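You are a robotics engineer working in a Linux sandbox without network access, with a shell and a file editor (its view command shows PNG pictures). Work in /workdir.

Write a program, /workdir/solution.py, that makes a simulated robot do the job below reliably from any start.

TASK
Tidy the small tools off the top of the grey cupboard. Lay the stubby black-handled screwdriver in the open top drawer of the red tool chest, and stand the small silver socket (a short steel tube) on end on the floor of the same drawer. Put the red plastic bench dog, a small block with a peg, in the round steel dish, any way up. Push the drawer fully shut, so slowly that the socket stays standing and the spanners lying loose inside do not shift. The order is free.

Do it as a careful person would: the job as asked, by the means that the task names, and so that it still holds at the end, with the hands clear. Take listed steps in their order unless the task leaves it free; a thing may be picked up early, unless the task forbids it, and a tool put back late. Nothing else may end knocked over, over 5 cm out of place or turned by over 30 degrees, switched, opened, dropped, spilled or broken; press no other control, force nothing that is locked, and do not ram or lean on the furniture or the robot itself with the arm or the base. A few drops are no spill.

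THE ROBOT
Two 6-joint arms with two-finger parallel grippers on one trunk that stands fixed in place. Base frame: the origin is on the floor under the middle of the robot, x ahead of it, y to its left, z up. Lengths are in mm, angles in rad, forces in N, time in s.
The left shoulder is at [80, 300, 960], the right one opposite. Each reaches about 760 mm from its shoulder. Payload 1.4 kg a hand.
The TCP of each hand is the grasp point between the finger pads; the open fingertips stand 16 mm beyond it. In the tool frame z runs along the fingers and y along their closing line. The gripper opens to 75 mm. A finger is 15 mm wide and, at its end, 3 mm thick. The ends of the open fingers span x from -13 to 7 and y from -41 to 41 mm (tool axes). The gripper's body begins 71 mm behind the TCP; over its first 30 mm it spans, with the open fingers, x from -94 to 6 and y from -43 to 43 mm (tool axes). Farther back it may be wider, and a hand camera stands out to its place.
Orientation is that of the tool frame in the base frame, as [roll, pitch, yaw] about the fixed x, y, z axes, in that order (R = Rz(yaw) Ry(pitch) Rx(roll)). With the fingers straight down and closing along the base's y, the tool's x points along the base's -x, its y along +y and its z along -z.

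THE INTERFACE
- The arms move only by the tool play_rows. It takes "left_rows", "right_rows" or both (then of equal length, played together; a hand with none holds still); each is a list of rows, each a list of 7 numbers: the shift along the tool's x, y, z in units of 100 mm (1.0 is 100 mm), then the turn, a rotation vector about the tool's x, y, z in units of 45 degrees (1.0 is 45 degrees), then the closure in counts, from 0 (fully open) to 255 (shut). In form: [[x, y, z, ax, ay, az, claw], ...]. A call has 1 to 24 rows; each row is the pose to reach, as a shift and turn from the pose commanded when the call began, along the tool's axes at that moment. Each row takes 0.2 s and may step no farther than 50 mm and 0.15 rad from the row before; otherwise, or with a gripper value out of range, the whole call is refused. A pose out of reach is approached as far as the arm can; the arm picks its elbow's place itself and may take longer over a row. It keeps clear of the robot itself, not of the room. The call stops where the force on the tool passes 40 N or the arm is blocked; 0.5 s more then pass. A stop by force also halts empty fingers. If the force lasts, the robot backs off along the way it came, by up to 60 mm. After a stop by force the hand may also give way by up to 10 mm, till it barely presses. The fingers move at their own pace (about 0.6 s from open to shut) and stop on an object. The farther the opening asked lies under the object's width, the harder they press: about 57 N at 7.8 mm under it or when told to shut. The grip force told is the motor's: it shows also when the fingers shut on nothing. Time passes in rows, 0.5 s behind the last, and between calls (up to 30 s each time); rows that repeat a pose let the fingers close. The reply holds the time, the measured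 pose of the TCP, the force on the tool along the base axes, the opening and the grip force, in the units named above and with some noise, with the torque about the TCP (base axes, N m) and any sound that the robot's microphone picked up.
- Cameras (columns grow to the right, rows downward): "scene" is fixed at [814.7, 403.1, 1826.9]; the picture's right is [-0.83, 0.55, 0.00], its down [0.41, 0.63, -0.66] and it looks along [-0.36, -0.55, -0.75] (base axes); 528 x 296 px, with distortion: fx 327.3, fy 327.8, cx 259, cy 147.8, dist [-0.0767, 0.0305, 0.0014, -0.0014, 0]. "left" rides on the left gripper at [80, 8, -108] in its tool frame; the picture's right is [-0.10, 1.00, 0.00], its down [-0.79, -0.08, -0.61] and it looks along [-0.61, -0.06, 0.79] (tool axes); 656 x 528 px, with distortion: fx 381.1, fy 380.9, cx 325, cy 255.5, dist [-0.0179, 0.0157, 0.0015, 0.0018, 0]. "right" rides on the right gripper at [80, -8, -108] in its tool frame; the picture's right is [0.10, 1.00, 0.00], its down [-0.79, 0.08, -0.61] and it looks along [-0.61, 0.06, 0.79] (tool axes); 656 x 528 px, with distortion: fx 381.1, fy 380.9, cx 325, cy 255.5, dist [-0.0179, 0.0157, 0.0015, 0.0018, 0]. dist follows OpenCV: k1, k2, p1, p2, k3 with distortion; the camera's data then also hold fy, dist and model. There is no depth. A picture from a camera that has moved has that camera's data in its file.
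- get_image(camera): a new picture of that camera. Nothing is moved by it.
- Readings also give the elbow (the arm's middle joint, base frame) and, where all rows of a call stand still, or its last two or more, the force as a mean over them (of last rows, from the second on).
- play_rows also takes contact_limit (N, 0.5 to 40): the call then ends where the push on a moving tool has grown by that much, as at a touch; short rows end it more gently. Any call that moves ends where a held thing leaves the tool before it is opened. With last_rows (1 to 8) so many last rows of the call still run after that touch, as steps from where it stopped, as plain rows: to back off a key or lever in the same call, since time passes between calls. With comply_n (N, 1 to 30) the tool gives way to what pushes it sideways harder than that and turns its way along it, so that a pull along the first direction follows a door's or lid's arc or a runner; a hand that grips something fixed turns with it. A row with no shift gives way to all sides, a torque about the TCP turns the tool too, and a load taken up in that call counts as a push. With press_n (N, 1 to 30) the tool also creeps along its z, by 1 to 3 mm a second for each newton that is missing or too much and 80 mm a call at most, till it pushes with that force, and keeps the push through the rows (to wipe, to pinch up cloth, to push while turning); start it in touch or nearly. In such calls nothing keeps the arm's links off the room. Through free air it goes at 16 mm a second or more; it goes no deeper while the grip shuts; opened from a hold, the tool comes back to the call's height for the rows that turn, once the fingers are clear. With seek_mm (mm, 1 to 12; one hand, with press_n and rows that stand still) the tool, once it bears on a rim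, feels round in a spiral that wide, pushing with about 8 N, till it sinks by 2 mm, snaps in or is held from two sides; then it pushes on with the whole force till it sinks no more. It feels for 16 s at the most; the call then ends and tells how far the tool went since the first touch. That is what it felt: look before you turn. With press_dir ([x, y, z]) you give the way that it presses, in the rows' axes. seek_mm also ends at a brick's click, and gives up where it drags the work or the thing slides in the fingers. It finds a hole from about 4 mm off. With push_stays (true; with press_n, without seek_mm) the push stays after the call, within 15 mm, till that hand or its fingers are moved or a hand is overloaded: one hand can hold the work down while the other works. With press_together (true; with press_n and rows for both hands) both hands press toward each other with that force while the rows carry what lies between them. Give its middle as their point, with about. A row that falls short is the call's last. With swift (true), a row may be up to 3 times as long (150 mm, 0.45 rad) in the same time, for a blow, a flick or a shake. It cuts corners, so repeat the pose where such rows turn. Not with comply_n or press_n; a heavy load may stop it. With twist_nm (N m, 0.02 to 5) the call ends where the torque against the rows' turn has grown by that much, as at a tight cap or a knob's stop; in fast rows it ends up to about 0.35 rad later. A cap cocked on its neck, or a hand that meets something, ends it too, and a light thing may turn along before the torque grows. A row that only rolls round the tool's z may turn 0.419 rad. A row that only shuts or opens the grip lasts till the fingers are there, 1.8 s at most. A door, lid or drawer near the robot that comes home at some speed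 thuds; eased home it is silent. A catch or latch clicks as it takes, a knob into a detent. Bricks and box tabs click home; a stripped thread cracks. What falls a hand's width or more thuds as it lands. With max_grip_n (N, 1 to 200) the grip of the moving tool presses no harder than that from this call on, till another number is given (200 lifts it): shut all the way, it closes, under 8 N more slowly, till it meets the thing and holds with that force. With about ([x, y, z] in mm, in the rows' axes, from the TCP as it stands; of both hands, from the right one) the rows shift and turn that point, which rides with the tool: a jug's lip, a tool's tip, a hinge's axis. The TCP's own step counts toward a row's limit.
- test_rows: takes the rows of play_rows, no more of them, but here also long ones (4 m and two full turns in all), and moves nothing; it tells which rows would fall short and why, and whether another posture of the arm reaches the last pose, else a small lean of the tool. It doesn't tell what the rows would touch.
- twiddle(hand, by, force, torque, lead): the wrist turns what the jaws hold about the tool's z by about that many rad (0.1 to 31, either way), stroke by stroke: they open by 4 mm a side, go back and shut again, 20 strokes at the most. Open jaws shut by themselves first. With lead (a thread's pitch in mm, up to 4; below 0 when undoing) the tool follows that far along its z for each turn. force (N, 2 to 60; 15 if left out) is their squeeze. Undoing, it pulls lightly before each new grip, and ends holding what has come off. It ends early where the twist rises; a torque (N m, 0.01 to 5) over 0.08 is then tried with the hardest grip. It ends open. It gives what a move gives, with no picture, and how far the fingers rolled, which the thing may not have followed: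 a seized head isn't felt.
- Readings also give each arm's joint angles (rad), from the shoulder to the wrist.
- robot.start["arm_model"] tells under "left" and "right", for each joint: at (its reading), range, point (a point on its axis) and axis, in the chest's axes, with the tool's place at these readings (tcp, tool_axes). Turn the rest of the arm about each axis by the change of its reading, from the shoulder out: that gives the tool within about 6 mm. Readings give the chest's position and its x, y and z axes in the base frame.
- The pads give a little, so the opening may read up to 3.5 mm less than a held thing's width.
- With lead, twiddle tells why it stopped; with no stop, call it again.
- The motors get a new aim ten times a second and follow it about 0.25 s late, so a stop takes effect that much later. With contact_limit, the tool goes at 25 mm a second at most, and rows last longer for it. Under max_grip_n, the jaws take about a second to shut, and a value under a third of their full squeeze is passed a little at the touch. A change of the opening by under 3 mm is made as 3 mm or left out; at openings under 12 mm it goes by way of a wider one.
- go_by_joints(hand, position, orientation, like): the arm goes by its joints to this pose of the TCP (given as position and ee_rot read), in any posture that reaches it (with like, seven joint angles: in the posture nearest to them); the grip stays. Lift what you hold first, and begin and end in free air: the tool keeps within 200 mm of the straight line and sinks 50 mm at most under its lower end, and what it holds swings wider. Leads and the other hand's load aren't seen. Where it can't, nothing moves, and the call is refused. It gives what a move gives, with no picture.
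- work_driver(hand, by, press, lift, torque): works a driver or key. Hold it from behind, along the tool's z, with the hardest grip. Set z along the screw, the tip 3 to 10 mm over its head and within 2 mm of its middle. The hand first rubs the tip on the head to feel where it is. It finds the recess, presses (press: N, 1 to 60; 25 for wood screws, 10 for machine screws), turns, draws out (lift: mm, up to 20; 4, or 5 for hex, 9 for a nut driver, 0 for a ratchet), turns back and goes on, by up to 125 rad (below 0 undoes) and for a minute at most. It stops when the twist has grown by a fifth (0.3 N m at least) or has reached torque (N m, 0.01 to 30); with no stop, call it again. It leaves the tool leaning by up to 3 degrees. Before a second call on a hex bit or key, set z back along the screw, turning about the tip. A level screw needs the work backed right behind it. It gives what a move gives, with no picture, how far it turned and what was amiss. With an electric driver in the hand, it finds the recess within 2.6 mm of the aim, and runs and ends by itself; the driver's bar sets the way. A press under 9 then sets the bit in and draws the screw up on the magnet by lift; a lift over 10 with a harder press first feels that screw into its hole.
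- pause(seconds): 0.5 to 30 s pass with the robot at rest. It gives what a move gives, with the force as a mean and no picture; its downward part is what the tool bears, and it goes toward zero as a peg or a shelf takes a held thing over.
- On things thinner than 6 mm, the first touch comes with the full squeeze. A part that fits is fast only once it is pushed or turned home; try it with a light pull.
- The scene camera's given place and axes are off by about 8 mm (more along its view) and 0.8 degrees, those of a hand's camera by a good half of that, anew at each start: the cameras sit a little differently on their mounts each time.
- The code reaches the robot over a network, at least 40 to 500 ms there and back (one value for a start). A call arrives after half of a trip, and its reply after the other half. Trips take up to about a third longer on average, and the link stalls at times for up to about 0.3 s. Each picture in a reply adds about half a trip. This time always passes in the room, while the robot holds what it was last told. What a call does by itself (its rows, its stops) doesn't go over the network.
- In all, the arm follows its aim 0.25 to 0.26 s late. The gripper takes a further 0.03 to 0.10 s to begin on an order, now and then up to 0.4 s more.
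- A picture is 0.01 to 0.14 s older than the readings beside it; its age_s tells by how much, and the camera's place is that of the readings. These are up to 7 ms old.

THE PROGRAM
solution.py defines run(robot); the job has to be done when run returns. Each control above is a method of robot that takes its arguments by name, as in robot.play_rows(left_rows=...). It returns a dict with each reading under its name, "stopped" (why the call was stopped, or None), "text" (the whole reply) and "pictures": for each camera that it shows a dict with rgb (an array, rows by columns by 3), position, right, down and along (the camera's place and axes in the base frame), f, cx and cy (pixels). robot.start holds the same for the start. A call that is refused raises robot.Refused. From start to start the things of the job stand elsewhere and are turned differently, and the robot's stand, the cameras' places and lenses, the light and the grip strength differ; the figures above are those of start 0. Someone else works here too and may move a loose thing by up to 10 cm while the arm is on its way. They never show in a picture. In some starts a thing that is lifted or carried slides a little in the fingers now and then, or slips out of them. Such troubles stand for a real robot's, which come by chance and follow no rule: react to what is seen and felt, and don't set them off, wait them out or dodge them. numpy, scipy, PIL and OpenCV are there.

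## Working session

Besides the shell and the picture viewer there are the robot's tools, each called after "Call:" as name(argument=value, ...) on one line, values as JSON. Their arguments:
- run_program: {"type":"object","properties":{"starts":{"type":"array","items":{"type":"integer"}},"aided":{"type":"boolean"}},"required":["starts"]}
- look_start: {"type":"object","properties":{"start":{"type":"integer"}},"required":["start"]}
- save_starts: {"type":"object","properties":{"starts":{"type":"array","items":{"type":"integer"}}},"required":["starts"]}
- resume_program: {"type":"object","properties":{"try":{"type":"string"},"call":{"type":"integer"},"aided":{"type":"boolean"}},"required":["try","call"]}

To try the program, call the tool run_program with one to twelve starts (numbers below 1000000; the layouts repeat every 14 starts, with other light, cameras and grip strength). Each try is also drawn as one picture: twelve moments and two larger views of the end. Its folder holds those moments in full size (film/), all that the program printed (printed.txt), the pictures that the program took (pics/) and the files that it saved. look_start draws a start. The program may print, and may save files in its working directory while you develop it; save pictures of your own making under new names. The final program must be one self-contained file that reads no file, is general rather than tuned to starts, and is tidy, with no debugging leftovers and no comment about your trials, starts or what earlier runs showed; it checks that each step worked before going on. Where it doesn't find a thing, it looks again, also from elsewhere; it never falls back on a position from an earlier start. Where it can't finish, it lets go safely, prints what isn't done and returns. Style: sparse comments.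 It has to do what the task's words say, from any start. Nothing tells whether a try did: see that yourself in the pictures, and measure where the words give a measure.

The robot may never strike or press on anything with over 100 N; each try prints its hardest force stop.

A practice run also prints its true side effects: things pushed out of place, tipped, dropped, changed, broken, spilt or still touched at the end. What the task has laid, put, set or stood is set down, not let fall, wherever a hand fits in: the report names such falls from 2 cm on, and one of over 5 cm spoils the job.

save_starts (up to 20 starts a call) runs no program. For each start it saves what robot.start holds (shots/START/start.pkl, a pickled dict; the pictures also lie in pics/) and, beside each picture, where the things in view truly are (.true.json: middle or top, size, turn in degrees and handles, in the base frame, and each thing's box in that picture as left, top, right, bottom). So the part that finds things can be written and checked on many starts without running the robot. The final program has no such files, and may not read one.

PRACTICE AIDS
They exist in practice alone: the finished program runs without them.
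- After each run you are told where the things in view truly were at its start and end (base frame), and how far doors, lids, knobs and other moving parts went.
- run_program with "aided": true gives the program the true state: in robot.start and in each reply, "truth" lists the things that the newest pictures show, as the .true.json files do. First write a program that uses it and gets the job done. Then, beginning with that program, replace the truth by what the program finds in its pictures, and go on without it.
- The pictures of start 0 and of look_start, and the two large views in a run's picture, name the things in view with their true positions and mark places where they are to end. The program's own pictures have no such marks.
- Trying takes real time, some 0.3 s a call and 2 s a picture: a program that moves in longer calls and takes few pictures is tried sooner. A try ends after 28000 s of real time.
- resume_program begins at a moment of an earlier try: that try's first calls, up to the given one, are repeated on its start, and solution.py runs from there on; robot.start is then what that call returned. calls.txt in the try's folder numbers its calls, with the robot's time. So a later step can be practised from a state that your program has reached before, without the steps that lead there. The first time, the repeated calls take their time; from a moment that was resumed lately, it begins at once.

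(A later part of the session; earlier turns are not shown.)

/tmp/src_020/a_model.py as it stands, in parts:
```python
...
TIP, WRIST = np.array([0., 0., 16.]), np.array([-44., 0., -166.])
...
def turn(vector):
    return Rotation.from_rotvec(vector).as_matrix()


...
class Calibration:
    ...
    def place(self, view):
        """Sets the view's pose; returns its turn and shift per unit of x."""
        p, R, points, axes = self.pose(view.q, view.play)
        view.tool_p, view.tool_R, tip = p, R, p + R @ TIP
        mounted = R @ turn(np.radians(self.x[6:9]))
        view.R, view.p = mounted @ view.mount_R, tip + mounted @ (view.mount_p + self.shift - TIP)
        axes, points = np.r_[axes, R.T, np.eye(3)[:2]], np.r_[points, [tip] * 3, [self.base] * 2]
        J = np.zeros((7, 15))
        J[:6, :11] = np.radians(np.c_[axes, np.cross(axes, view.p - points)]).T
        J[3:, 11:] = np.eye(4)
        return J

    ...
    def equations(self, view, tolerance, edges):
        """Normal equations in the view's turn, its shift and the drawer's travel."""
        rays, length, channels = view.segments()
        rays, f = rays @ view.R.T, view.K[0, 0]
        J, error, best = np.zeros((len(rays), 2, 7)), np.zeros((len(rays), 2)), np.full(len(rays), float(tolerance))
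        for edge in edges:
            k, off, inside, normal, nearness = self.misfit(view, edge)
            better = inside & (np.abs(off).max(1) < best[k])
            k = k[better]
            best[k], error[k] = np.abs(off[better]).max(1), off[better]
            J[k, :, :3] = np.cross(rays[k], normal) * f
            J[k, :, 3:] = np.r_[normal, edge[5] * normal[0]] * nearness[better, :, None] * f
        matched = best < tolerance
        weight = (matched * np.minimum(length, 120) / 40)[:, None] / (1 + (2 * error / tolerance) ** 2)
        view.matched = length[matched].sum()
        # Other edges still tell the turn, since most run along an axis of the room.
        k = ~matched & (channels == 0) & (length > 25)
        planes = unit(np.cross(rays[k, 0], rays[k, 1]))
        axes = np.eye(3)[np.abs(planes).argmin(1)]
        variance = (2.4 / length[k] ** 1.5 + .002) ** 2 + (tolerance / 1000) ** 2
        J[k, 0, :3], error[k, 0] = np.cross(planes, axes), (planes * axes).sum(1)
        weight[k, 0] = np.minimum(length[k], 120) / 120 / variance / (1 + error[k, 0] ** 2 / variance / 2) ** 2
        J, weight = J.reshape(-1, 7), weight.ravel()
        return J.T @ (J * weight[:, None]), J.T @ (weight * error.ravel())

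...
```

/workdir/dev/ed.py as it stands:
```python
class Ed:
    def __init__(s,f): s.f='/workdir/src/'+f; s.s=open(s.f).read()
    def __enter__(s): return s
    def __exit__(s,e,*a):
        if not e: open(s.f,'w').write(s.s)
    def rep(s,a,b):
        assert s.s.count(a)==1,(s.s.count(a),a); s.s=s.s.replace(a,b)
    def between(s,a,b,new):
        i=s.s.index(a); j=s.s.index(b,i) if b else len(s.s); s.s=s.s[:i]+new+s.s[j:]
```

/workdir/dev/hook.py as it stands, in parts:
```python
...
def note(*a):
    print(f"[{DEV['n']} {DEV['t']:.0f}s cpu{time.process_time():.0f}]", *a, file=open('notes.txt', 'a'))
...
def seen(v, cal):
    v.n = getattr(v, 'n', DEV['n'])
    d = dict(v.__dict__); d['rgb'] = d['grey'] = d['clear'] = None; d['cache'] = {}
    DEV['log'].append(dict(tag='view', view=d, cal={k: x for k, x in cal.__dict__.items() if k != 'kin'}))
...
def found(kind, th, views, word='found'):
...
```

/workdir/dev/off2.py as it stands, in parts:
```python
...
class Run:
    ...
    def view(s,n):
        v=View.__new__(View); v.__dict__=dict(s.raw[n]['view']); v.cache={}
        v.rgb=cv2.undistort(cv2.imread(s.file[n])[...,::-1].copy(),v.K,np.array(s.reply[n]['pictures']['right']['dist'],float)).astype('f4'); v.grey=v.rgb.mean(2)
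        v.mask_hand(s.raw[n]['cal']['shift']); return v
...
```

```bash
cd /workdir && sed -n 1,300p src/d_task.py
```

```text
X_AXIS, Y_AXIS = np.eye(3)[:2]
HOVER, FAR = 45., 600.
# Hand poses about the shoulder: azimuth, radius, height, lean, roll
SURVEY = [(-15, 320, 1075, 18, 0), (5, 345, 1100, 23, 0), (28, 360, 1130, 29, 0), (-42, 300, 1055, 13, 0),
          (-55, 230, 1060, 25, -30)]
SURVEY_MORE = [(-25, 290, 1045, 11, -25), (-62, 280, 1030, 6, 25), (-5, 400, 1110, 30, 20), (15, 300, 1080, 18, -20)]


def grip_sites(thing):
    """Where to grip: point, axis, whether to close across it (else along), width, most skew, most tilt, cost."""
    if thing.kind is SOCKET:
        sides = [((0, 0, z), UP, True, 18, 1, 0, 0) for z in ((8,), (-5, 5), (-8,))[thing.rest]]
        return sides + [((0, 0, 0), UP, False, 28, 1, 0, 1)] * (thing.rest == 1)
    if thing.kind is SCREWDRIVER:
        return [((0, 0, -3), UP, True, 34.3, 31, 30, 0), ((0, 0, 50), UP, True, 5.6, 1, 60, 4)]
    return ([((x, 0, z), Y_AXIS, False, 27, 40, 30, abs(x) / 12 + z / 8) for x in (-16, -9, 0, 9, 16) for z in (0, 5)]
            + [((0, y, z), X_AXIS, False, 43, 22, 15, .7 + abs(y) / 8 + z / 8) for y in (-7, 0, 7) for z in (0, 5)]
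            + [((0, 0, -22), UP, True, 18.6, 1, 15, 2), ((0, 0, -11), UP, False, 41, 20, 15, 2)] * (thing.rest > 0))


class Grasp:
    def __init__(self, thing, p, R, width, gap, cost):
        self.thing, self.p, self.R, self.width, self.gap, self.cost = thing, p, R, width, gap, cost

    def following(self, thing):
        """The same grasp on the same thing, found a little elsewhere."""
        return Grasp(thing, self.p + thing.p - self.thing.p, self.R, self.width, self.gap, self.cost)

    def held_points(self):
        points = (self.thing.points()[::3] - self.p) @ self.R
        return np.c_[points, np.zeros(len(points))]


class Job:
    def __init__(self, robot):
        self.arm = Arm(robot, 'right')
        self.cal = self.arm.cal
        self.known, self.laid, self.floor, self.held = {}, set(), None, None

    # Looking

    def hand(self):
        points = hand_points(self.arm.opening)
        return np.r_[points, self.held.held_points()] if self.held else points

    def room(self, without=None):
        berths = {SOCKET: 17, DOG: 9}
        loose = [(thing.points(), berths.get(kind, 5)) for kind, thing in self.known.items() if kind is not without]
        left = self.known[DISH].p[1] + 110 if DISH in self.known else 120
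        return Room(self.cal, loose + ([(self.floor.points, 5)] if self.floor else []), left)

    def look(self, refit=True):
        view = self.arm.picture()
        self.cal.register(view, refit)
        if self.floor:
            self.floor.hide(view)
        seen(view, self.cal)  #dev
        return view

    def survey_views(self, poses):
        arm, views = self.arm, []
        for azimuth, radius, z, lean, roll in poses:
            p = np.r_[arm.kin.points[0, :2], z] + radius * yaw_turn(azimuth)[:, 0]
            arm.follow([arm.kin.inverse(p, tool_turn(azimuth, lean, roll), 0)[0]], 220)
            arm.reset_aim()
            views.append(arm.picture())
        return views

    def survey(self):
        self.arm.follow(self.arm.rise(self.arm.aim, 1020))
        views = self.survey_views(SURVEY)
        if not self.cal.locate(views):
            views += self.survey_views(SURVEY_MORE)
            if not self.cal.locate(views):
                raise Failed('the furniture was not recognised')
        for view in views: seen(view, self.cal)  #dev
        self.lens = views[0].mount_p, views[0].mount_R @ unit(np.array([0, -.36, 1]))
        self.floor = Floor(views[3:] + [self.look_at(self.drawer_spot(y), 330) for y in (170, 60)], self.cal.travel)
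        seen_floor(self.floor)  #dev
        for kind in (DISH, DOG, SCREWDRIVER, SOCKET):
            thing = self.find(kind, views[:3], self.cells(kind, top_only=True), rests=1)
            if self.surety(thing) > 0:
                self.known[kind] = thing
        for kind in (DISH, DOG, SOCKET):
                self.attempt(self.hunt, kind)

    def look_at(self, target, distance=300., side=0., axis=None):
        """Takes a picture of a place from steeply above, or else along an axis; side turns the viewpoint."""
        toward = np.degrees(np.arctan2(*(target - self.cal.base)[1::-1]))
        swings = range(-30, 31, 15) if axis is None else range(-90, 91, 15)
        swing, lean, roll, far = grid(swings, range(-8, 56, 4), [-25, 0, 25], [0, 40, 80, 140, 200]).T
        R = tool_turn(toward + swing, lean, roll)
        p = target - (R @ (self.lens[0] + np.outer(distance + far, self.lens[1]))[..., None])[..., 0]
        if axis is None:
            cost = np.abs(swing - side) / 15 + np.abs(lean - 8) / 15
        else:
            cost = np.abs(swing) / 60 + 12 * (1 - np.abs(R @ self.lens[1] @ axis))
        points = self.hand() + [0, 0, 0, 15]
        for _, _, q in self.arm.choose(p, R, cost + np.abs(roll) / 25 + far / 80, points, self.room()):
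            self.arm.travel(q, self.hand(), self.room(), 1000)
        return self.look()

    def drawer_spot(self, inward):
        return np.array([(INSIDE_X - self.cal.travel + CHEST_X) / 2 + 20, DRAWER_Y[1] - inward, FLOOR_Z])

    def cells(self, kind, top_only=False):
        """Points on everything that a thing may rest on."""
        cells = cells_in((TOP_X[0], 900), (TOP_Y[0], 280), TOP_Z)
        if kind is not DISH and DISH in self.known:
            dish = self.known[DISH].p * [1, 1, 0]
            cells = cells[np.linalg.norm((cells - dish)[:, :2], axis=1) > 62]
            if not top_only:
                cells = np.r_[cells, cells_in((-55, 55), (-55, 55), TOP_Z + DISH_FLOOR) + dish]
        if kind is DISH or top_only:
            return cells
        return np.r_[cells, cells_in((INSIDE_X - self.cal.travel, CHEST_X + 20), NEAR_HALF, FLOOR_Z),
                     cells_in((CHEST_X, 700), (-700, CHEST_Y[1]), CHEST_Z)]

    def cells_near(self, kind, p, radius):
        cells = self.cells(kind)
        return cells[np.linalg.norm((cells - p)[:, :2], axis=1) < radius + 22]

    def surety(self, thing):
        """By how much a fit is better than chance; black shows only faintly on the drawer's mat."""
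        if not thing:
            return -1
        faint = thing.kind is SCREWDRIVER and thing.ground == FLOOR_Z and self.floor.room_at(thing.p) > 10
        likely = thing.kind not in self.laid or self.expected(thing)
        return thing.score - thing.kind.enough + .13 * (faint and likely)

    def find(self, kind, views, cells, rests=None):
        for other in self.known.values():
            if other.kind not in (kind, DISH):
                cells = cells[np.linalg.norm((cells - other.p)[:, :2], axis=1) > 15]
        return search(views, kind, cells, rests or (2 if kind is SOCKET else None))

    def candidates(self, kind, near):
        """The best fits where a thing was last seen, round a place near it, and then everywhere."""
        last = self.known.get(kind)
        if last:
            thing = self.find(kind, [self.look_at(last.p, 260)], self.cells_near(kind, last.p, 20))
            if self.expected(thing):
                yield thing
        places = [*grid([600], [-270, -120, 30, 170], [TOP_Z]), *grid([770], [-250, -50], [TOP_Z])]
        if kind is not DISH:
            places += [self.drawer_spot(70), self.drawer_spot(210), np.array([570, -520, CHEST_Z])]
        for place in [near] + sorted(places, key=lambda p: np.linalg.norm(p - near)):
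            views = [self.look_at(place, *viewpoint) for viewpoint in ((280, -25), (400, 25))]
            yield self.find(kind, views, self.cells_near(kind, place, 135))

    def expected(self, thing):
        """Whether a thing is where it was last seen or put; in its place it may have rolled or fallen over."""
        if not thing or thing.kind not in self.known:
            return False
        last = self.known[thing.kind]
        if thing.kind in self.laid - {SOCKET} and self.is_done(thing):
            return np.linalg.norm(thing.p - last.p) < 45
        return thing.rest == last.rest and np.linalg.norm(thing.p - last.p) < 25

    def hunt(self, kind, near=None):
        """Looks for a thing till a fit is clear, or else takes the best of all."""
        if near is None:
            near = self.known[kind].p if kind in self.known else np.array([600, -200, TOP_Z])
        best = None
        for thing in self.candidates(kind, near):
            best = max(best, thing, key=self.surety)
            if self.surety(best) > (.02 if self.expected(best) else .09):
                break
        if self.surety(best) <= 0:
            raise Failed(f'the {kind.name} was not found')
        if kind is SOCKET and (best.rest or not self.expected(best)):
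            best = right_way_round(self.look_at(best.p, 190, axis=best.R[:, 2]), best)
        self.known[kind] = best
        return best

    # Planning

    def grasps(self, thing, tipping):
        """Ways to grip a thing, the best first; to tip it afterwards, the hand has to lean well."""
        heading, tilt, lean = grid(range(0, 360, 15), np.arange(-60, 61, 7.5), range(-36, 73, 3)).T
        turns = yaw_turn(thing.yaw + heading) @ turn(np.outer(np.radians(tilt), X_AXIS)) @ tool_turn(0, lean)
        room, grasps = self.room(thing.kind), []
        sites = grip_sites(thing)
        best_lean, span = (52, 8) if tipping else (15, 30)
        for width in {site[3] for site in sites}:
            p, R, cost = [], [], []
            for point, axis, across, _, most_skew, most_tilt, extra in (s for s in sites if s[3] == width):
                skew = np.degrees(np.arccos(np.abs(turns[:, :, 1] @ thing.R @ axis).clip(0, 1)))
                skew = 90 - skew if across else skew
                k = (skew < most_skew + np.abs(tilt) / 8) & (np.abs(tilt) <= most_tilt)
                awkward = ((skew / 16) ** 2 + 2 * (tilt / (most_tilt + 1)) ** 2 + ((lean - best_lean) / span) ** 2)[k]
                for depth in (0, 2, 5, 8, 11):
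                    p.append(thing.p + thing.R @ point - depth * turns[k, :, 2])
                    R.append(turns[k])
                    cost.append(extra + awkward + (depth / 5) ** 2)
            p, R, cost = map(np.concatenate, (p, R, cost))
            for gap, extra in ((min(74, width + 30), 0), (width + 14, .7)):
                chosen = self.arm.choose(p, R, cost + extra, hand_points(gap), room, (0, HOVER), 40)
                grasps += [Grasp(thing, p[i], R[i], width, gap, total) for total, i, _ in chosen]
        return sorted(grasps, key=lambda grasp: grasp.cost)

    def destination(self, grasp, final):
        """The cost of setting a thing down, the tool's pose there and the thing as it will lie.

        If not final, the place is one on the cupboard from which it can be gripped better."""
        thing, kind = grasp.thing, grasp.thing.kind
        rest, tips = thing.rest, {0: 0}
        if not final:
            spots = grid(range(550, 650, 16), range(-270, 0, 18), [TOP_Z])
            if kind is SOCKET and rest == 2:
                rest, tips = 1, {sign * tip: (90 - tip) / 15 for sign in (-1, 1) for tip in (60, 75)}
        elif kind is DOG:
            spots = grid(*[range(-32, 33, 8)] * 2, [0]) + np.r_[self.known[DISH].p[:2], TOP_Z + DISH_FLOOR]
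            tips = {0: 0, -12: .5, 12: .5, -24: 1.5, 24: 1.5}
        else:
            xs = np.arange(INSIDE_X - self.cal.travel + 30, CHEST_X - 20, 12)
            spots = grid(xs, np.arange(*NEAR_HALF, 12), [FLOOR_Z])
            if thing.rest:
                rest, tips = 0, {sign * (90 - less): less / 4 for sign in (-1, 1) for less in (0, 6, 12)}
        i, j = grid(range(len(spots)), range(36)).astype(int).T
        others = [cKDTree(other.points()) for other in self.known.values()
                  if other.kind is not kind and not (final and other.kind is DISH)]
        outward = (spots - self.cal.base)[i, :2]
        p, R, cost = [], [], []
        for tip, extra in tips.items():
            turns = yaw_turn(np.arange(36) * 10.) @ turn(np.radians(tip) * unit(grasp.R[:, 1] * [1, 1, 0]))
            shape = (thing.points() - thing.p) @ np.swapaxes(turns, 1, 2)
            footprint = shape[j, ::5] + spots[i, None] - shape[..., 2].min() * UP
            length = (turns @ (yaw_turn(thing.yaw)[:, 0] if kind is DOG else thing.R[:, 2]))[j]
            if not final:
                room = footprint[..., 0].min(1) - TOP_X[0]
                away = (length[:, :2] * unit(outward)).sum(1)
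                wish = np.linalg.norm(outward, axis=1) / 30 + (6 + 6 * away if kind is SOCKET else 8 - 8 * away ** 2)
            elif kind is DOG:
                room, wish = 61 - np.linalg.norm(footprint[..., :2] - self.known[DISH].p[:2], axis=2).max(1), 0
            else:
                room = np.minimum(self.floor.room_at(footprint), CHEST_X - footprint[..., 0]).min(1)
                # Lying along the drawer's way, the screwdriver cannot roll as it moves.
                wish = length[:, 1] ** 2 / 2 if kind is SCREWDRIVER else np.where(length[:, 2] > .9, 0, np.inf)
            for tree in others:
                k = room > 5
                room[k] = np.minimum(room[k], .6 * tree.query(footprint[k], distance_upper_bound=70)[0].min(1) - 4)
            cost.append(np.where(room > 5, ((36 - room).clip(0) / 12) ** 2 + extra + wish, np.inf))
            p.append(spots[i] + (turns @ (grasp.p - thing.p))[j] - shape[..., 2].min() * UP)
            R.append((turns @ grasp.R)[j])
        p, R, cost = map(np.concatenate, (p, R, cost))
        hand = hand_points(grasp.width + 14)
        for total, k, _ in self.arm.choose(p, R, cost, hand, self.room(kind), (0, 20)):
            spot, yaw = spots[i[k % len(i)]], thing.yaw + 10. * j[k % len(i)]
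            note('destination', final, round(total, 2), spot, round(yaw), list(tips)[k // len(i)], R[k][2])  #dev
            return total, p[k], R[k], resting(kind, spot, yaw, rest)
        return np.inf, None, None, None

    def plan(self, thing):
        """The best grasp from which the thing can be set down in its place, or else nearer to the robot."""
        socket = thing.kind is SOCKET
        for final in (True, False)[socket and thing.rest == 2:]:
            tried, best = [], (np.inf, None)
            for grasp in self.grasps(thing, socket and thing.rest == (1 if final else 2)):
                if len(tried) == 8 or grasp.cost + (1 if final else 17) > best[0]:
                    break
                manner = np.r_[grasp.R[2], grasp.width, socket * thing.R[:, 2] @ grasp.R]
                if all(np.linalg.norm(manner - other) > .1 for other in tried):
                    best = min(best, (grasp.cost + self.destination(grasp, final)[0], grasp), key=lambda pair: pair[0])
                    tried.append(manner)
            if best[1]:
                grasp = best[1]; note('grasp', thing.kind.name, final, round(grasp.cost, 2), grasp.width, grasp.gap, grasp.R[2], (thing.p - grasp.p) @ grasp.R, 'skew', round(float(np.degrees(np.arcsin(np.clip(grasp.R[:, 1] @ thing.R[:, 2], -1, 1))))))  #dev
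                return best[1]

    def plan_drag(self, thing):
        """A pose with the shut fingertips on top of a far thing, and a free way back from there."""
        room, hand, points = self.room(thing.kind), hand_points(0), thing.points()
        crest = points[points[:, 2] > points[:, 2].max() - 3].mean(0)
        outward = (crest - self.cal.base)[:2]
        toward = np.degrees(np.arctan2(*outward[::-1]))
        swing, lean, roll, beyond = grid([-10, 0, 10], range(45, 82, 3), range(-90, 91, 30), (0, 4, 8, 12)).T
        R = tool_turn(toward + swing, lean, roll)
        p = crest + np.outer(beyond, yaw_turn(toward)[:, 0]) - R @ TIP
        chosen = self.arm.choose(p, R, lean / 20 + (12 - beyond) / 4, hand, room, count=20)
        for side, (_, k, _) in itertools.product((0, -25, 25, -50, 50), chosen):
            way = np.outer(np.arange(0, -91, -10), yaw_turn(toward + side)[:, 0])
            upper = (points[points[:, 2] > thing.ground + 8] - p[k]) @ R[k]
            both = np.r_[hand, np.c_[upper, np.zeros(len(upper))]]
            if np.linalg.norm(outward) > FAR and room.clearance(both, p[k] + way, R[k]).min() > -3:
                note('drag', thing.kind.name, round(np.linalg.norm(outward)), swing[k], lean[k], roll[k], beyond[k], side)  #dev
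                return p[k] + way, R[k]
        raise Failed(f'the {thing.kind.name} is out of reach')

    # Handling

    def go_over(self, p, R, height):
        goal = self.arm.rise(self.cal.joints(p, R)[0], p[2] + height)[-1]
        return self.arm.travel(goal, self.hand(), self.room())

    def sight(self, thing, refit=True, margin=0.):
        """The thing as a new picture shows it, if it is still about there."""
        view = self.look(refit)
```

```bash
cd /workdir && sed -n 300,560p src/d_task.py; cat dev/hook.py; cat dev/build.sh
```

```text
        view = self.look(refit)
        now = track(view, thing)
        found(thing.kind, now, [view], 'track')  #dev
        if self.surety(now) > margin - .18 * (thing.kind is SOCKET and thing.rest == 1):
            return now

    def close_in(self, grasp):
        """Brings the fingers round the thing by sight; returns the grasp once they are there."""
        arm, thing = self.arm, grasp.thing
        allowed = np.array([3.5, 2 if thing.kind is SOCKET else 3.5, 3.5])
        for step, back in enumerate((36, 20, 8, 0, 0, 0, 12, 0, 0)):
            if not arm.shift_to(grasp.p - back * grasp.R[:, 2], grasp.R, 50):
                return None
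            grasp = grasp.following(self.sight(thing, refit=False) or grasp.thing)
            miss = (grasp.p - arm.pose()[0]) @ grasp.R + [0, 0, 1]
            note('miss', back, miss - [0, 0, 1])  #dev
            if not back and (np.abs(miss) < allowed * (1 + step // 4 * .35)).all():
                return grasp

    def drag(self, thing):
        """Draws a thing that is too far off to be gripped nearer, under a light press of the fingertips."""
        arm, (way, R) = self.arm, self.plan_drag(thing)
        arm.grip(0)
        self.go_over(way[0], R, 40)
        arm.shift_to(way[0] + 25 * UP, R, lever=100.)
        now = self.sight(thing, margin=.05)
        if now:
            path = self.cal.joints(way + now.p - thing.p, np.tile(R, (len(way), 1, 1)), start=arm.q, lever=100.)[0]
            path += (arm.aim - arm.q).clip(-.06, .06)
            pressing = path + 2 * arm.give(path, -UP)[0]
            if arm.follow(pressing[:1], 40):
                arm.follow(pressing, 30)
        arm.follow(arm.rise(arm.q, way[0, 2] + 80), 60)
        arm.grip(75)

    def pick(self, grasp):
        """Grips and lifts a thing; tells whether it is held."""
        arm, thing = self.arm, grasp.thing
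        arm.travel(self.cal.joints(grasp.p - HOVER * grasp.R[:, 2], grasp.R)[0], self.hand(), self.room())
        now = self.sight(thing, margin=.05)
        if not now:
            return False
        arm.grip(grasp.gap)
        grasp = self.close_in(grasp.following(now))
        if grasp:
            p, R = arm.pose()
            arm.grip(0)
            self.held = Grasp(grasp.thing, p, R, grasp.width, grasp.gap, 0)
            note('gripped', arm.opening)  #dev
            if self.holding():
                del self.known[thing.kind]
                arm.follow(arm.rise(arm.aim, p[2] + 36), 60)
                note('lifted', arm.opening, arm.pose()[0] - p)  #dev
                if self.holding():
                    return True
        self.let_go()
        return False

    def holding(self):
        width = self.held.width
        return .6 * width - 2.5 < self.arm.opening < width + 20

    def let_go(self):
        arm = self.arm
        arm.grip(arm.opening + 16)
        self.held = None
        p, R = arm.pose()
        arm.shift_to(p - 22 * R[:, 2], R, 40, lever=100.)
        arm.follow(arm.rise(arm.aim, p[2] + 70), 80)
        arm.grip(75)

    def carry(self, p, R):
        for _ in range(2):
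            if self.go_over(p, R, 35) or not self.holding():
                break
        note('arrived', self.arm.opening)  #dev
        return self.holding()

    def set_down(self, p, R):
        """Lowers the held thing until the hand stops sinking, and lets go; tells whether it was still held."""
        arm = self.arm
        arm.shift_to(p + 18 * UP, R)
        arm.shift_to(p + 8 * UP, R, 40)
        stalled, aims = 0, []
        while self.holding() and stalled < 4 and arm.pose()[0][2] > p[2] - 16 and len(aims) < 20:
            now, turned = arm.pose()
            aims.append(arm.aim)
            if not arm.shift_to(now - 3 * UP, turned, 20):
                break
            sunk = now[2] - arm.pose()[0][2]
            stalled = stalled + 3 - sunk if sunk < 1.5 else 0
            note('down', (arm.pose()[0] - p).round(1), arm.read('force'))  #dev
        if stalled >= 4:
            arm.follow([aims[-2]], 20)
        held = self.holding()
        self.let_go()
        return held

    def place(self, final):
        """Carries the held thing off and sets it down; returns it, or None if it was lost on the way."""
        grasp, sure = self.held, False
        for _ in range(4):
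            _, p, R, thing = self.destination(grasp, final)
            if not thing and final:
                final = False
                continue
            if not thing:
                p, R, thing = grasp.p, grasp.R, grasp.thing
            if not self.carry(p, R):
                self.let_go()
                return None
            if final and thing.kind is DOG and not sure:
                dish = self.known[DISH]
                now = self.sight(dish)
                if not now or np.linalg.norm((now.p - dish.p)[:2]) > 13:
                    sure = np.linalg.norm((self.hunt(DISH).p - dish.p)[:2]) < 15
                    continue
                p = p + (now.p - dish.p) * [1, 1, 0]
            else:
                self.look()
            return thing if self.set_down(p, R) else None
        raise Failed('the dish does not stay in its place')

    def is_done(self, thing):
        if thing.kind is DOG:
            return thing.ground == TOP_Z + DISH_FLOOR and np.linalg.norm((thing.p - self.known[DISH].p)[:2]) < 58
        return thing.ground == FLOOR_Z and thing.rest == 0

    def tidy(self, kind):
        """Brings a thing to its place, until it has been both set down and seen there."""
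        if kind is DOG and DISH not in self.known:
            self.hunt(DISH)
        near, regrips = None, 0
        for _ in range(8):
            thing = self.hunt(kind, near)
            if kind in self.laid and self.is_done(thing):
                return
            near, grasp = thing.p, self.plan(thing)
            if not grasp:
                self.drag(thing)
            elif self.pick(grasp):
                self.laid.discard(kind)
                askew = self.arm.opening > self.held.width + 2 and regrips < 2
                regrips += askew
                thing = self.place(final=not askew)
                if thing:
                    self.known[kind] = thing
                    self.laid.add(kind)
                near = thing.p if thing else np.r_[self.arm.pose()[0][:2], TOP_Z]
        raise Failed(f'the {kind.name} did not get to its place')

    # The drawer

    def pushing_pose(self, leans, backs):
        """The stiffest pose with the fingertips at the shut drawer's handle that is also in reach so far back."""
        arm, room = self.arm, self.room()
        azimuth, lean, y = grid(range(-40, 21, 10), leans, range(-490, -720, -20)).T
        R = tool_turn(azimuth, lean, 90)
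        p = [HANDLE_X, 0, HANDLE_Z] + np.outer(y, Y_AXIS) - R @ TIP
        room.boxes, room.loose, cost = room.boxes[:6], [], 0
        for back in backs:
            q, good = self.cal.joints(p - back * X_AXIS, R)
            good &= room.clearance(self.hand(), p - back * X_AXIS, R) > 8
            cost += np.where(good, arm.give(q, X_AXIS)[1], np.inf)
            cost += 30 * (.3 - np.minimum(q - arm.kin.low, arm.kin.high - q).min(1)).clip(0)
        k = cost.argmin()
        note('pose', round(cost[k], 1), azimuth[k], lean[k], p[k], self.cal.travel, q[k])  #dev
        if not np.isfinite(cost[k]):
            raise Failed('the drawer is out of reach')
        return p[k], R[k]

    def face_handle(self, home, R):
        start = home - (self.cal.travel + 18) * X_AXIS
        self.go_over(start, R, 25)
        self.arm.shift_to(start, R)
        self.arm.settle(start, R, 2.5)

    def push(self, home, R, until):
        """Pushes in slow steps, allowing for the arm's give, till so much is left or the drawer stands still."""
        arm, cal = self.arm, self.cal
        force, most, left, clicked = 0., 32., home[0] - arm.pose()[0][0], False
        for _ in range(70):
            step = np.clip(left - max(until - 3, 28), 3, 30)
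            q = cal.joints(home - (left - step) * X_AXIS, R, start=arm.q)[0]
            bend, give = arm.give(q, X_AXIS)
            if not arm.follow([q + force * bend], 6 + step):
                break
            before, left = left, home[0] - arm.pose()[0][0]
            force += (step - before + left) / give
            if not clicked and 'click' in str(arm.reply.get('heard')):
                clicked, most = True, 12.
            note('push', (arm.pose()[0] - home).round(1), arm.read('force'), round(force, 1))  #dev
            if left < until or force > most or arm.read('force')[0] < -32:
                break
        arm.follow([arm.q], 30)
        cal.x[14] = cal.prior[14] = 0. if clicked and left < 15 else max(left, 0.)

    def leave_handle(self, R):
        arm = self.arm
        arm.follow([self.cal.joints(arm.pose()[0] - 40 * X_AXIS, R, start=arm.q)[0]], 60)
        arm.grip(75)

    def shut_drawer(self):
        """Pushes with the fingertips, but holds the handle for the last part, lest the catch snatch the drawer."""
        arm, cal = self.arm, self.cal
        for _ in range(3):
            if cal.travel > 90:
                arm.grip(0)
                home, R = self.pushing_pose(range(50, 81, 10), (60, cal.travel + 20))
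                self.face_handle(home, R)
                self.push(home, R, 65)
                self.leave_handle(R)
            if cal.travel <= 90:
                home, R = self.pushing_pose((80, 85), (-16, -16, cal.travel + 30))
                self.face_handle(home, R)
                home = home + 16 * R[:, 2] + 2 * UP
                arm.shift_to(home - cal.travel * X_AXIS, R, 40)
                arm.settle(home - cal.travel * X_AXIS, R, 2.5)
                arm.grip(0)
                note('handle', arm.opening)  #dev
                self.push(home, R, -20)
                arm.grip(60)
                self.leave_handle(R)
            if cal.travel < 3:
                arm.follow(arm.rise(arm.aim, 1020))
                return
        raise Failed('the drawer is not fully shut')

    def attempt(self, step, *arguments):
        """Runs a step. If it fails, what is held is put back, and the reason is returned."""
        try:
            step(*arguments)
        except Exception as reason:
            note('FAILED', reason, '' if isinstance(reason, Failed) else traceback.format_exc())  #dev
            with contextlib.suppress(self.arm.robot.Refused):
                held = self.held
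                if held and self.carry(held.p, held.R) and self.set_down(held.p, held.R):
                    self.known[held.thing.kind] = held.thing
                elif self.held:
                    self.let_go()
            return reason


def run(robot):
    job = Job(robot)
    reason = job.attempt(job.survey)
    if reason:
        print('Nothing is done:', reason)
        return
    for _ in range(2):  # one thing may have been in the way of another
        reasons = [job.attempt(job.tidy, kind) for kind in (SCREWDRIVER, SOCKET, DOG)]
        if not any(reasons):
            break
    for reason in filter(None, reasons + [job.attempt(job.shut_drawer)]):
        print('Not done:', reason)


import pickle, time, traceback
np.set_printoptions(suppress=True, linewidth=220, precision=2)
DEV = dict(log=[], n=0, t=0, truth={}, t0=time.time())
TRUE = {'socket': 'thirteen millimetre socket', 'screwdriver': 'stubby screwdriver', 'bench dog': 'bench dog', 'dish': 'steel parts dish'}
def note(*a):
    print(f"[{DEV['n']} {DEV['t']:.0f}s cpu{time.process_time():.0f}]", *a, file=open('notes.txt', 'a'))
def _show(v): return np.ascontiguousarray(np.uint8((v.rgb[..., ::-1] / 255) ** .7 * 255))
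def _dots(im, uv, col, r=12):
    for w in uv[np.isfinite(uv).all(-1)]:
        if np.abs(w).max() < 3000: cv2.circle(im, np.int32(w * 16), r, col, -1, cv2.LINE_AA, 4)
def seen(v, cal):
    v.n = getattr(v, 'n', DEV['n'])
    d = dict(v.__dict__); d['rgb'] = d['grey'] = d['clear'] = None; d['cache'] = {}
    DEV['log'].append(dict(tag='view', view=d, cal={k: x for k, x in cal.__dict__.items() if k != 'kin'}))
def seen_floor(F):
    cv2.imwrite(f"floor{DEV['n']}.jpg", np.uint8(F.room.clip(0, 50) * 5))
def found(kind, th, views, word='found'):
    s = ''
    if th is not None:
        T = DEV['truth']; t = T.get(TRUE[kind.name])
        if t and 'o' in DEV:
            p = np.array(t['centre']) - DEV['o']
            c = th.p + th.R @ {'screwdriver': [0, 0, 25.5], 'bench dog': [0, 0, -11]}.get(kind.name, [0, 0, 0])
            s = f"err {(c - p).round(1)} tilt {t.get('tilt')}"
        v = views[-1]; im = _show(v); o = outline(v, th)
        if o: _dots(im, v.pixels(o[0]), (0, 255, 0), 10)
        cv2.imwrite(f"found{DEV['n']:03d}_{kind.name[:4]}.jpg", im)
    note(word, kind.name, *([] if th is None else [f'{th.score:.2f}', th.p.round(1), f'yaw {th.yaw:.0f} rest {th.rest}', s]))
class Spy:
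    def __init__(s, robot):
        s.robot, s.start, s.Refused = robot, robot.start, robot.Refused; s.keep('start', {}, robot.start)
    def keep(s, name, kw, r):
        d = dict(r); d['pictures'] = {k: {a: b for a, b in v.items() if a != 'rgb'} for k, v in d.get('pictures', {}).items()}
        DEV['log'].append(dict(d, tag=name, kw=kw, n=DEV['n'])); DEV['t'] = r.get('time', DEV['t'])
        for t in r.get('truth', []):
            DEV['truth'][t['name']] = t
            if t['name'] == 'top tool chest drawer' and 'o' not in DEV: h = t['handles'][0]; DEV['o'] = np.array([h[0] - 206, h[1] + 750, 0.])
        for line in r.get('text', '').split('\n'):
            if name != 'start' and any(w in line.lower() for w in ('sound', 'thud', 'click', 'left the', 'slip', 'heard')): note('TEXT', line[:200])
    def __getattr__(s, name):
        def call(**kw):
            r = getattr(s.robot, name)(**kw); DEV['n'] += 1; s.keep(name, kw, r); return r
        return call
_search = search
def search(views, kind, cells, rests):
    th = _search(views, kind, cells, rests); found(kind, th, views); return th
_picture = Arm.picture
def _pic(self):
    v = _picture(self); v.n = DEV['n']; return v
Arm.picture = _pic
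_run = run
def run(robot):
    try: _run(Spy(robot))
    except Exception: print(traceback.format_exc()[-900:])
    finally: note('end'); pickle.dump(DEV['log'], open('log.pkl', 'wb'))
cd /workdir
if [ "$1" = final ]; then cat src/[a-d]_*.py | grep -v '#dev$' > solution.py; else cat src/[a-d]_*.py dev/hook.py $1 > solution.py; fi
python3 -m py_compile solution.py
```

```bash
cd /workdir && python3 - <<'E'
import sys; sys.path.insert(0,'dev')
from ed import Ed
with Ed('a_model.py') as e:
    e.rep("        view.tool_p, view.tool_R, tip = p, R, p + R @ TIP\n        mounted = R @ turn(np.radians(self.x[6:9]))\n",
          "        tip, mounted = p + R @ TIP, R @ turn(np.radians(self.x[6:9]))\n")
    e.rep("        view.matched = length[matched].sum()\n", "")
E
sh dev/build.sh final; python3 -m pyflakes solution.py 2>&1 | head; awk 'length>120' solution.py | wc -l; grep -c "note(\|seen(\|found(" solution.py; md5sum solution.py
```

```text
python3.13: No module named pyflakes
0
0
421f6f81cb227fae3397bfed8840679f  solution.py
```

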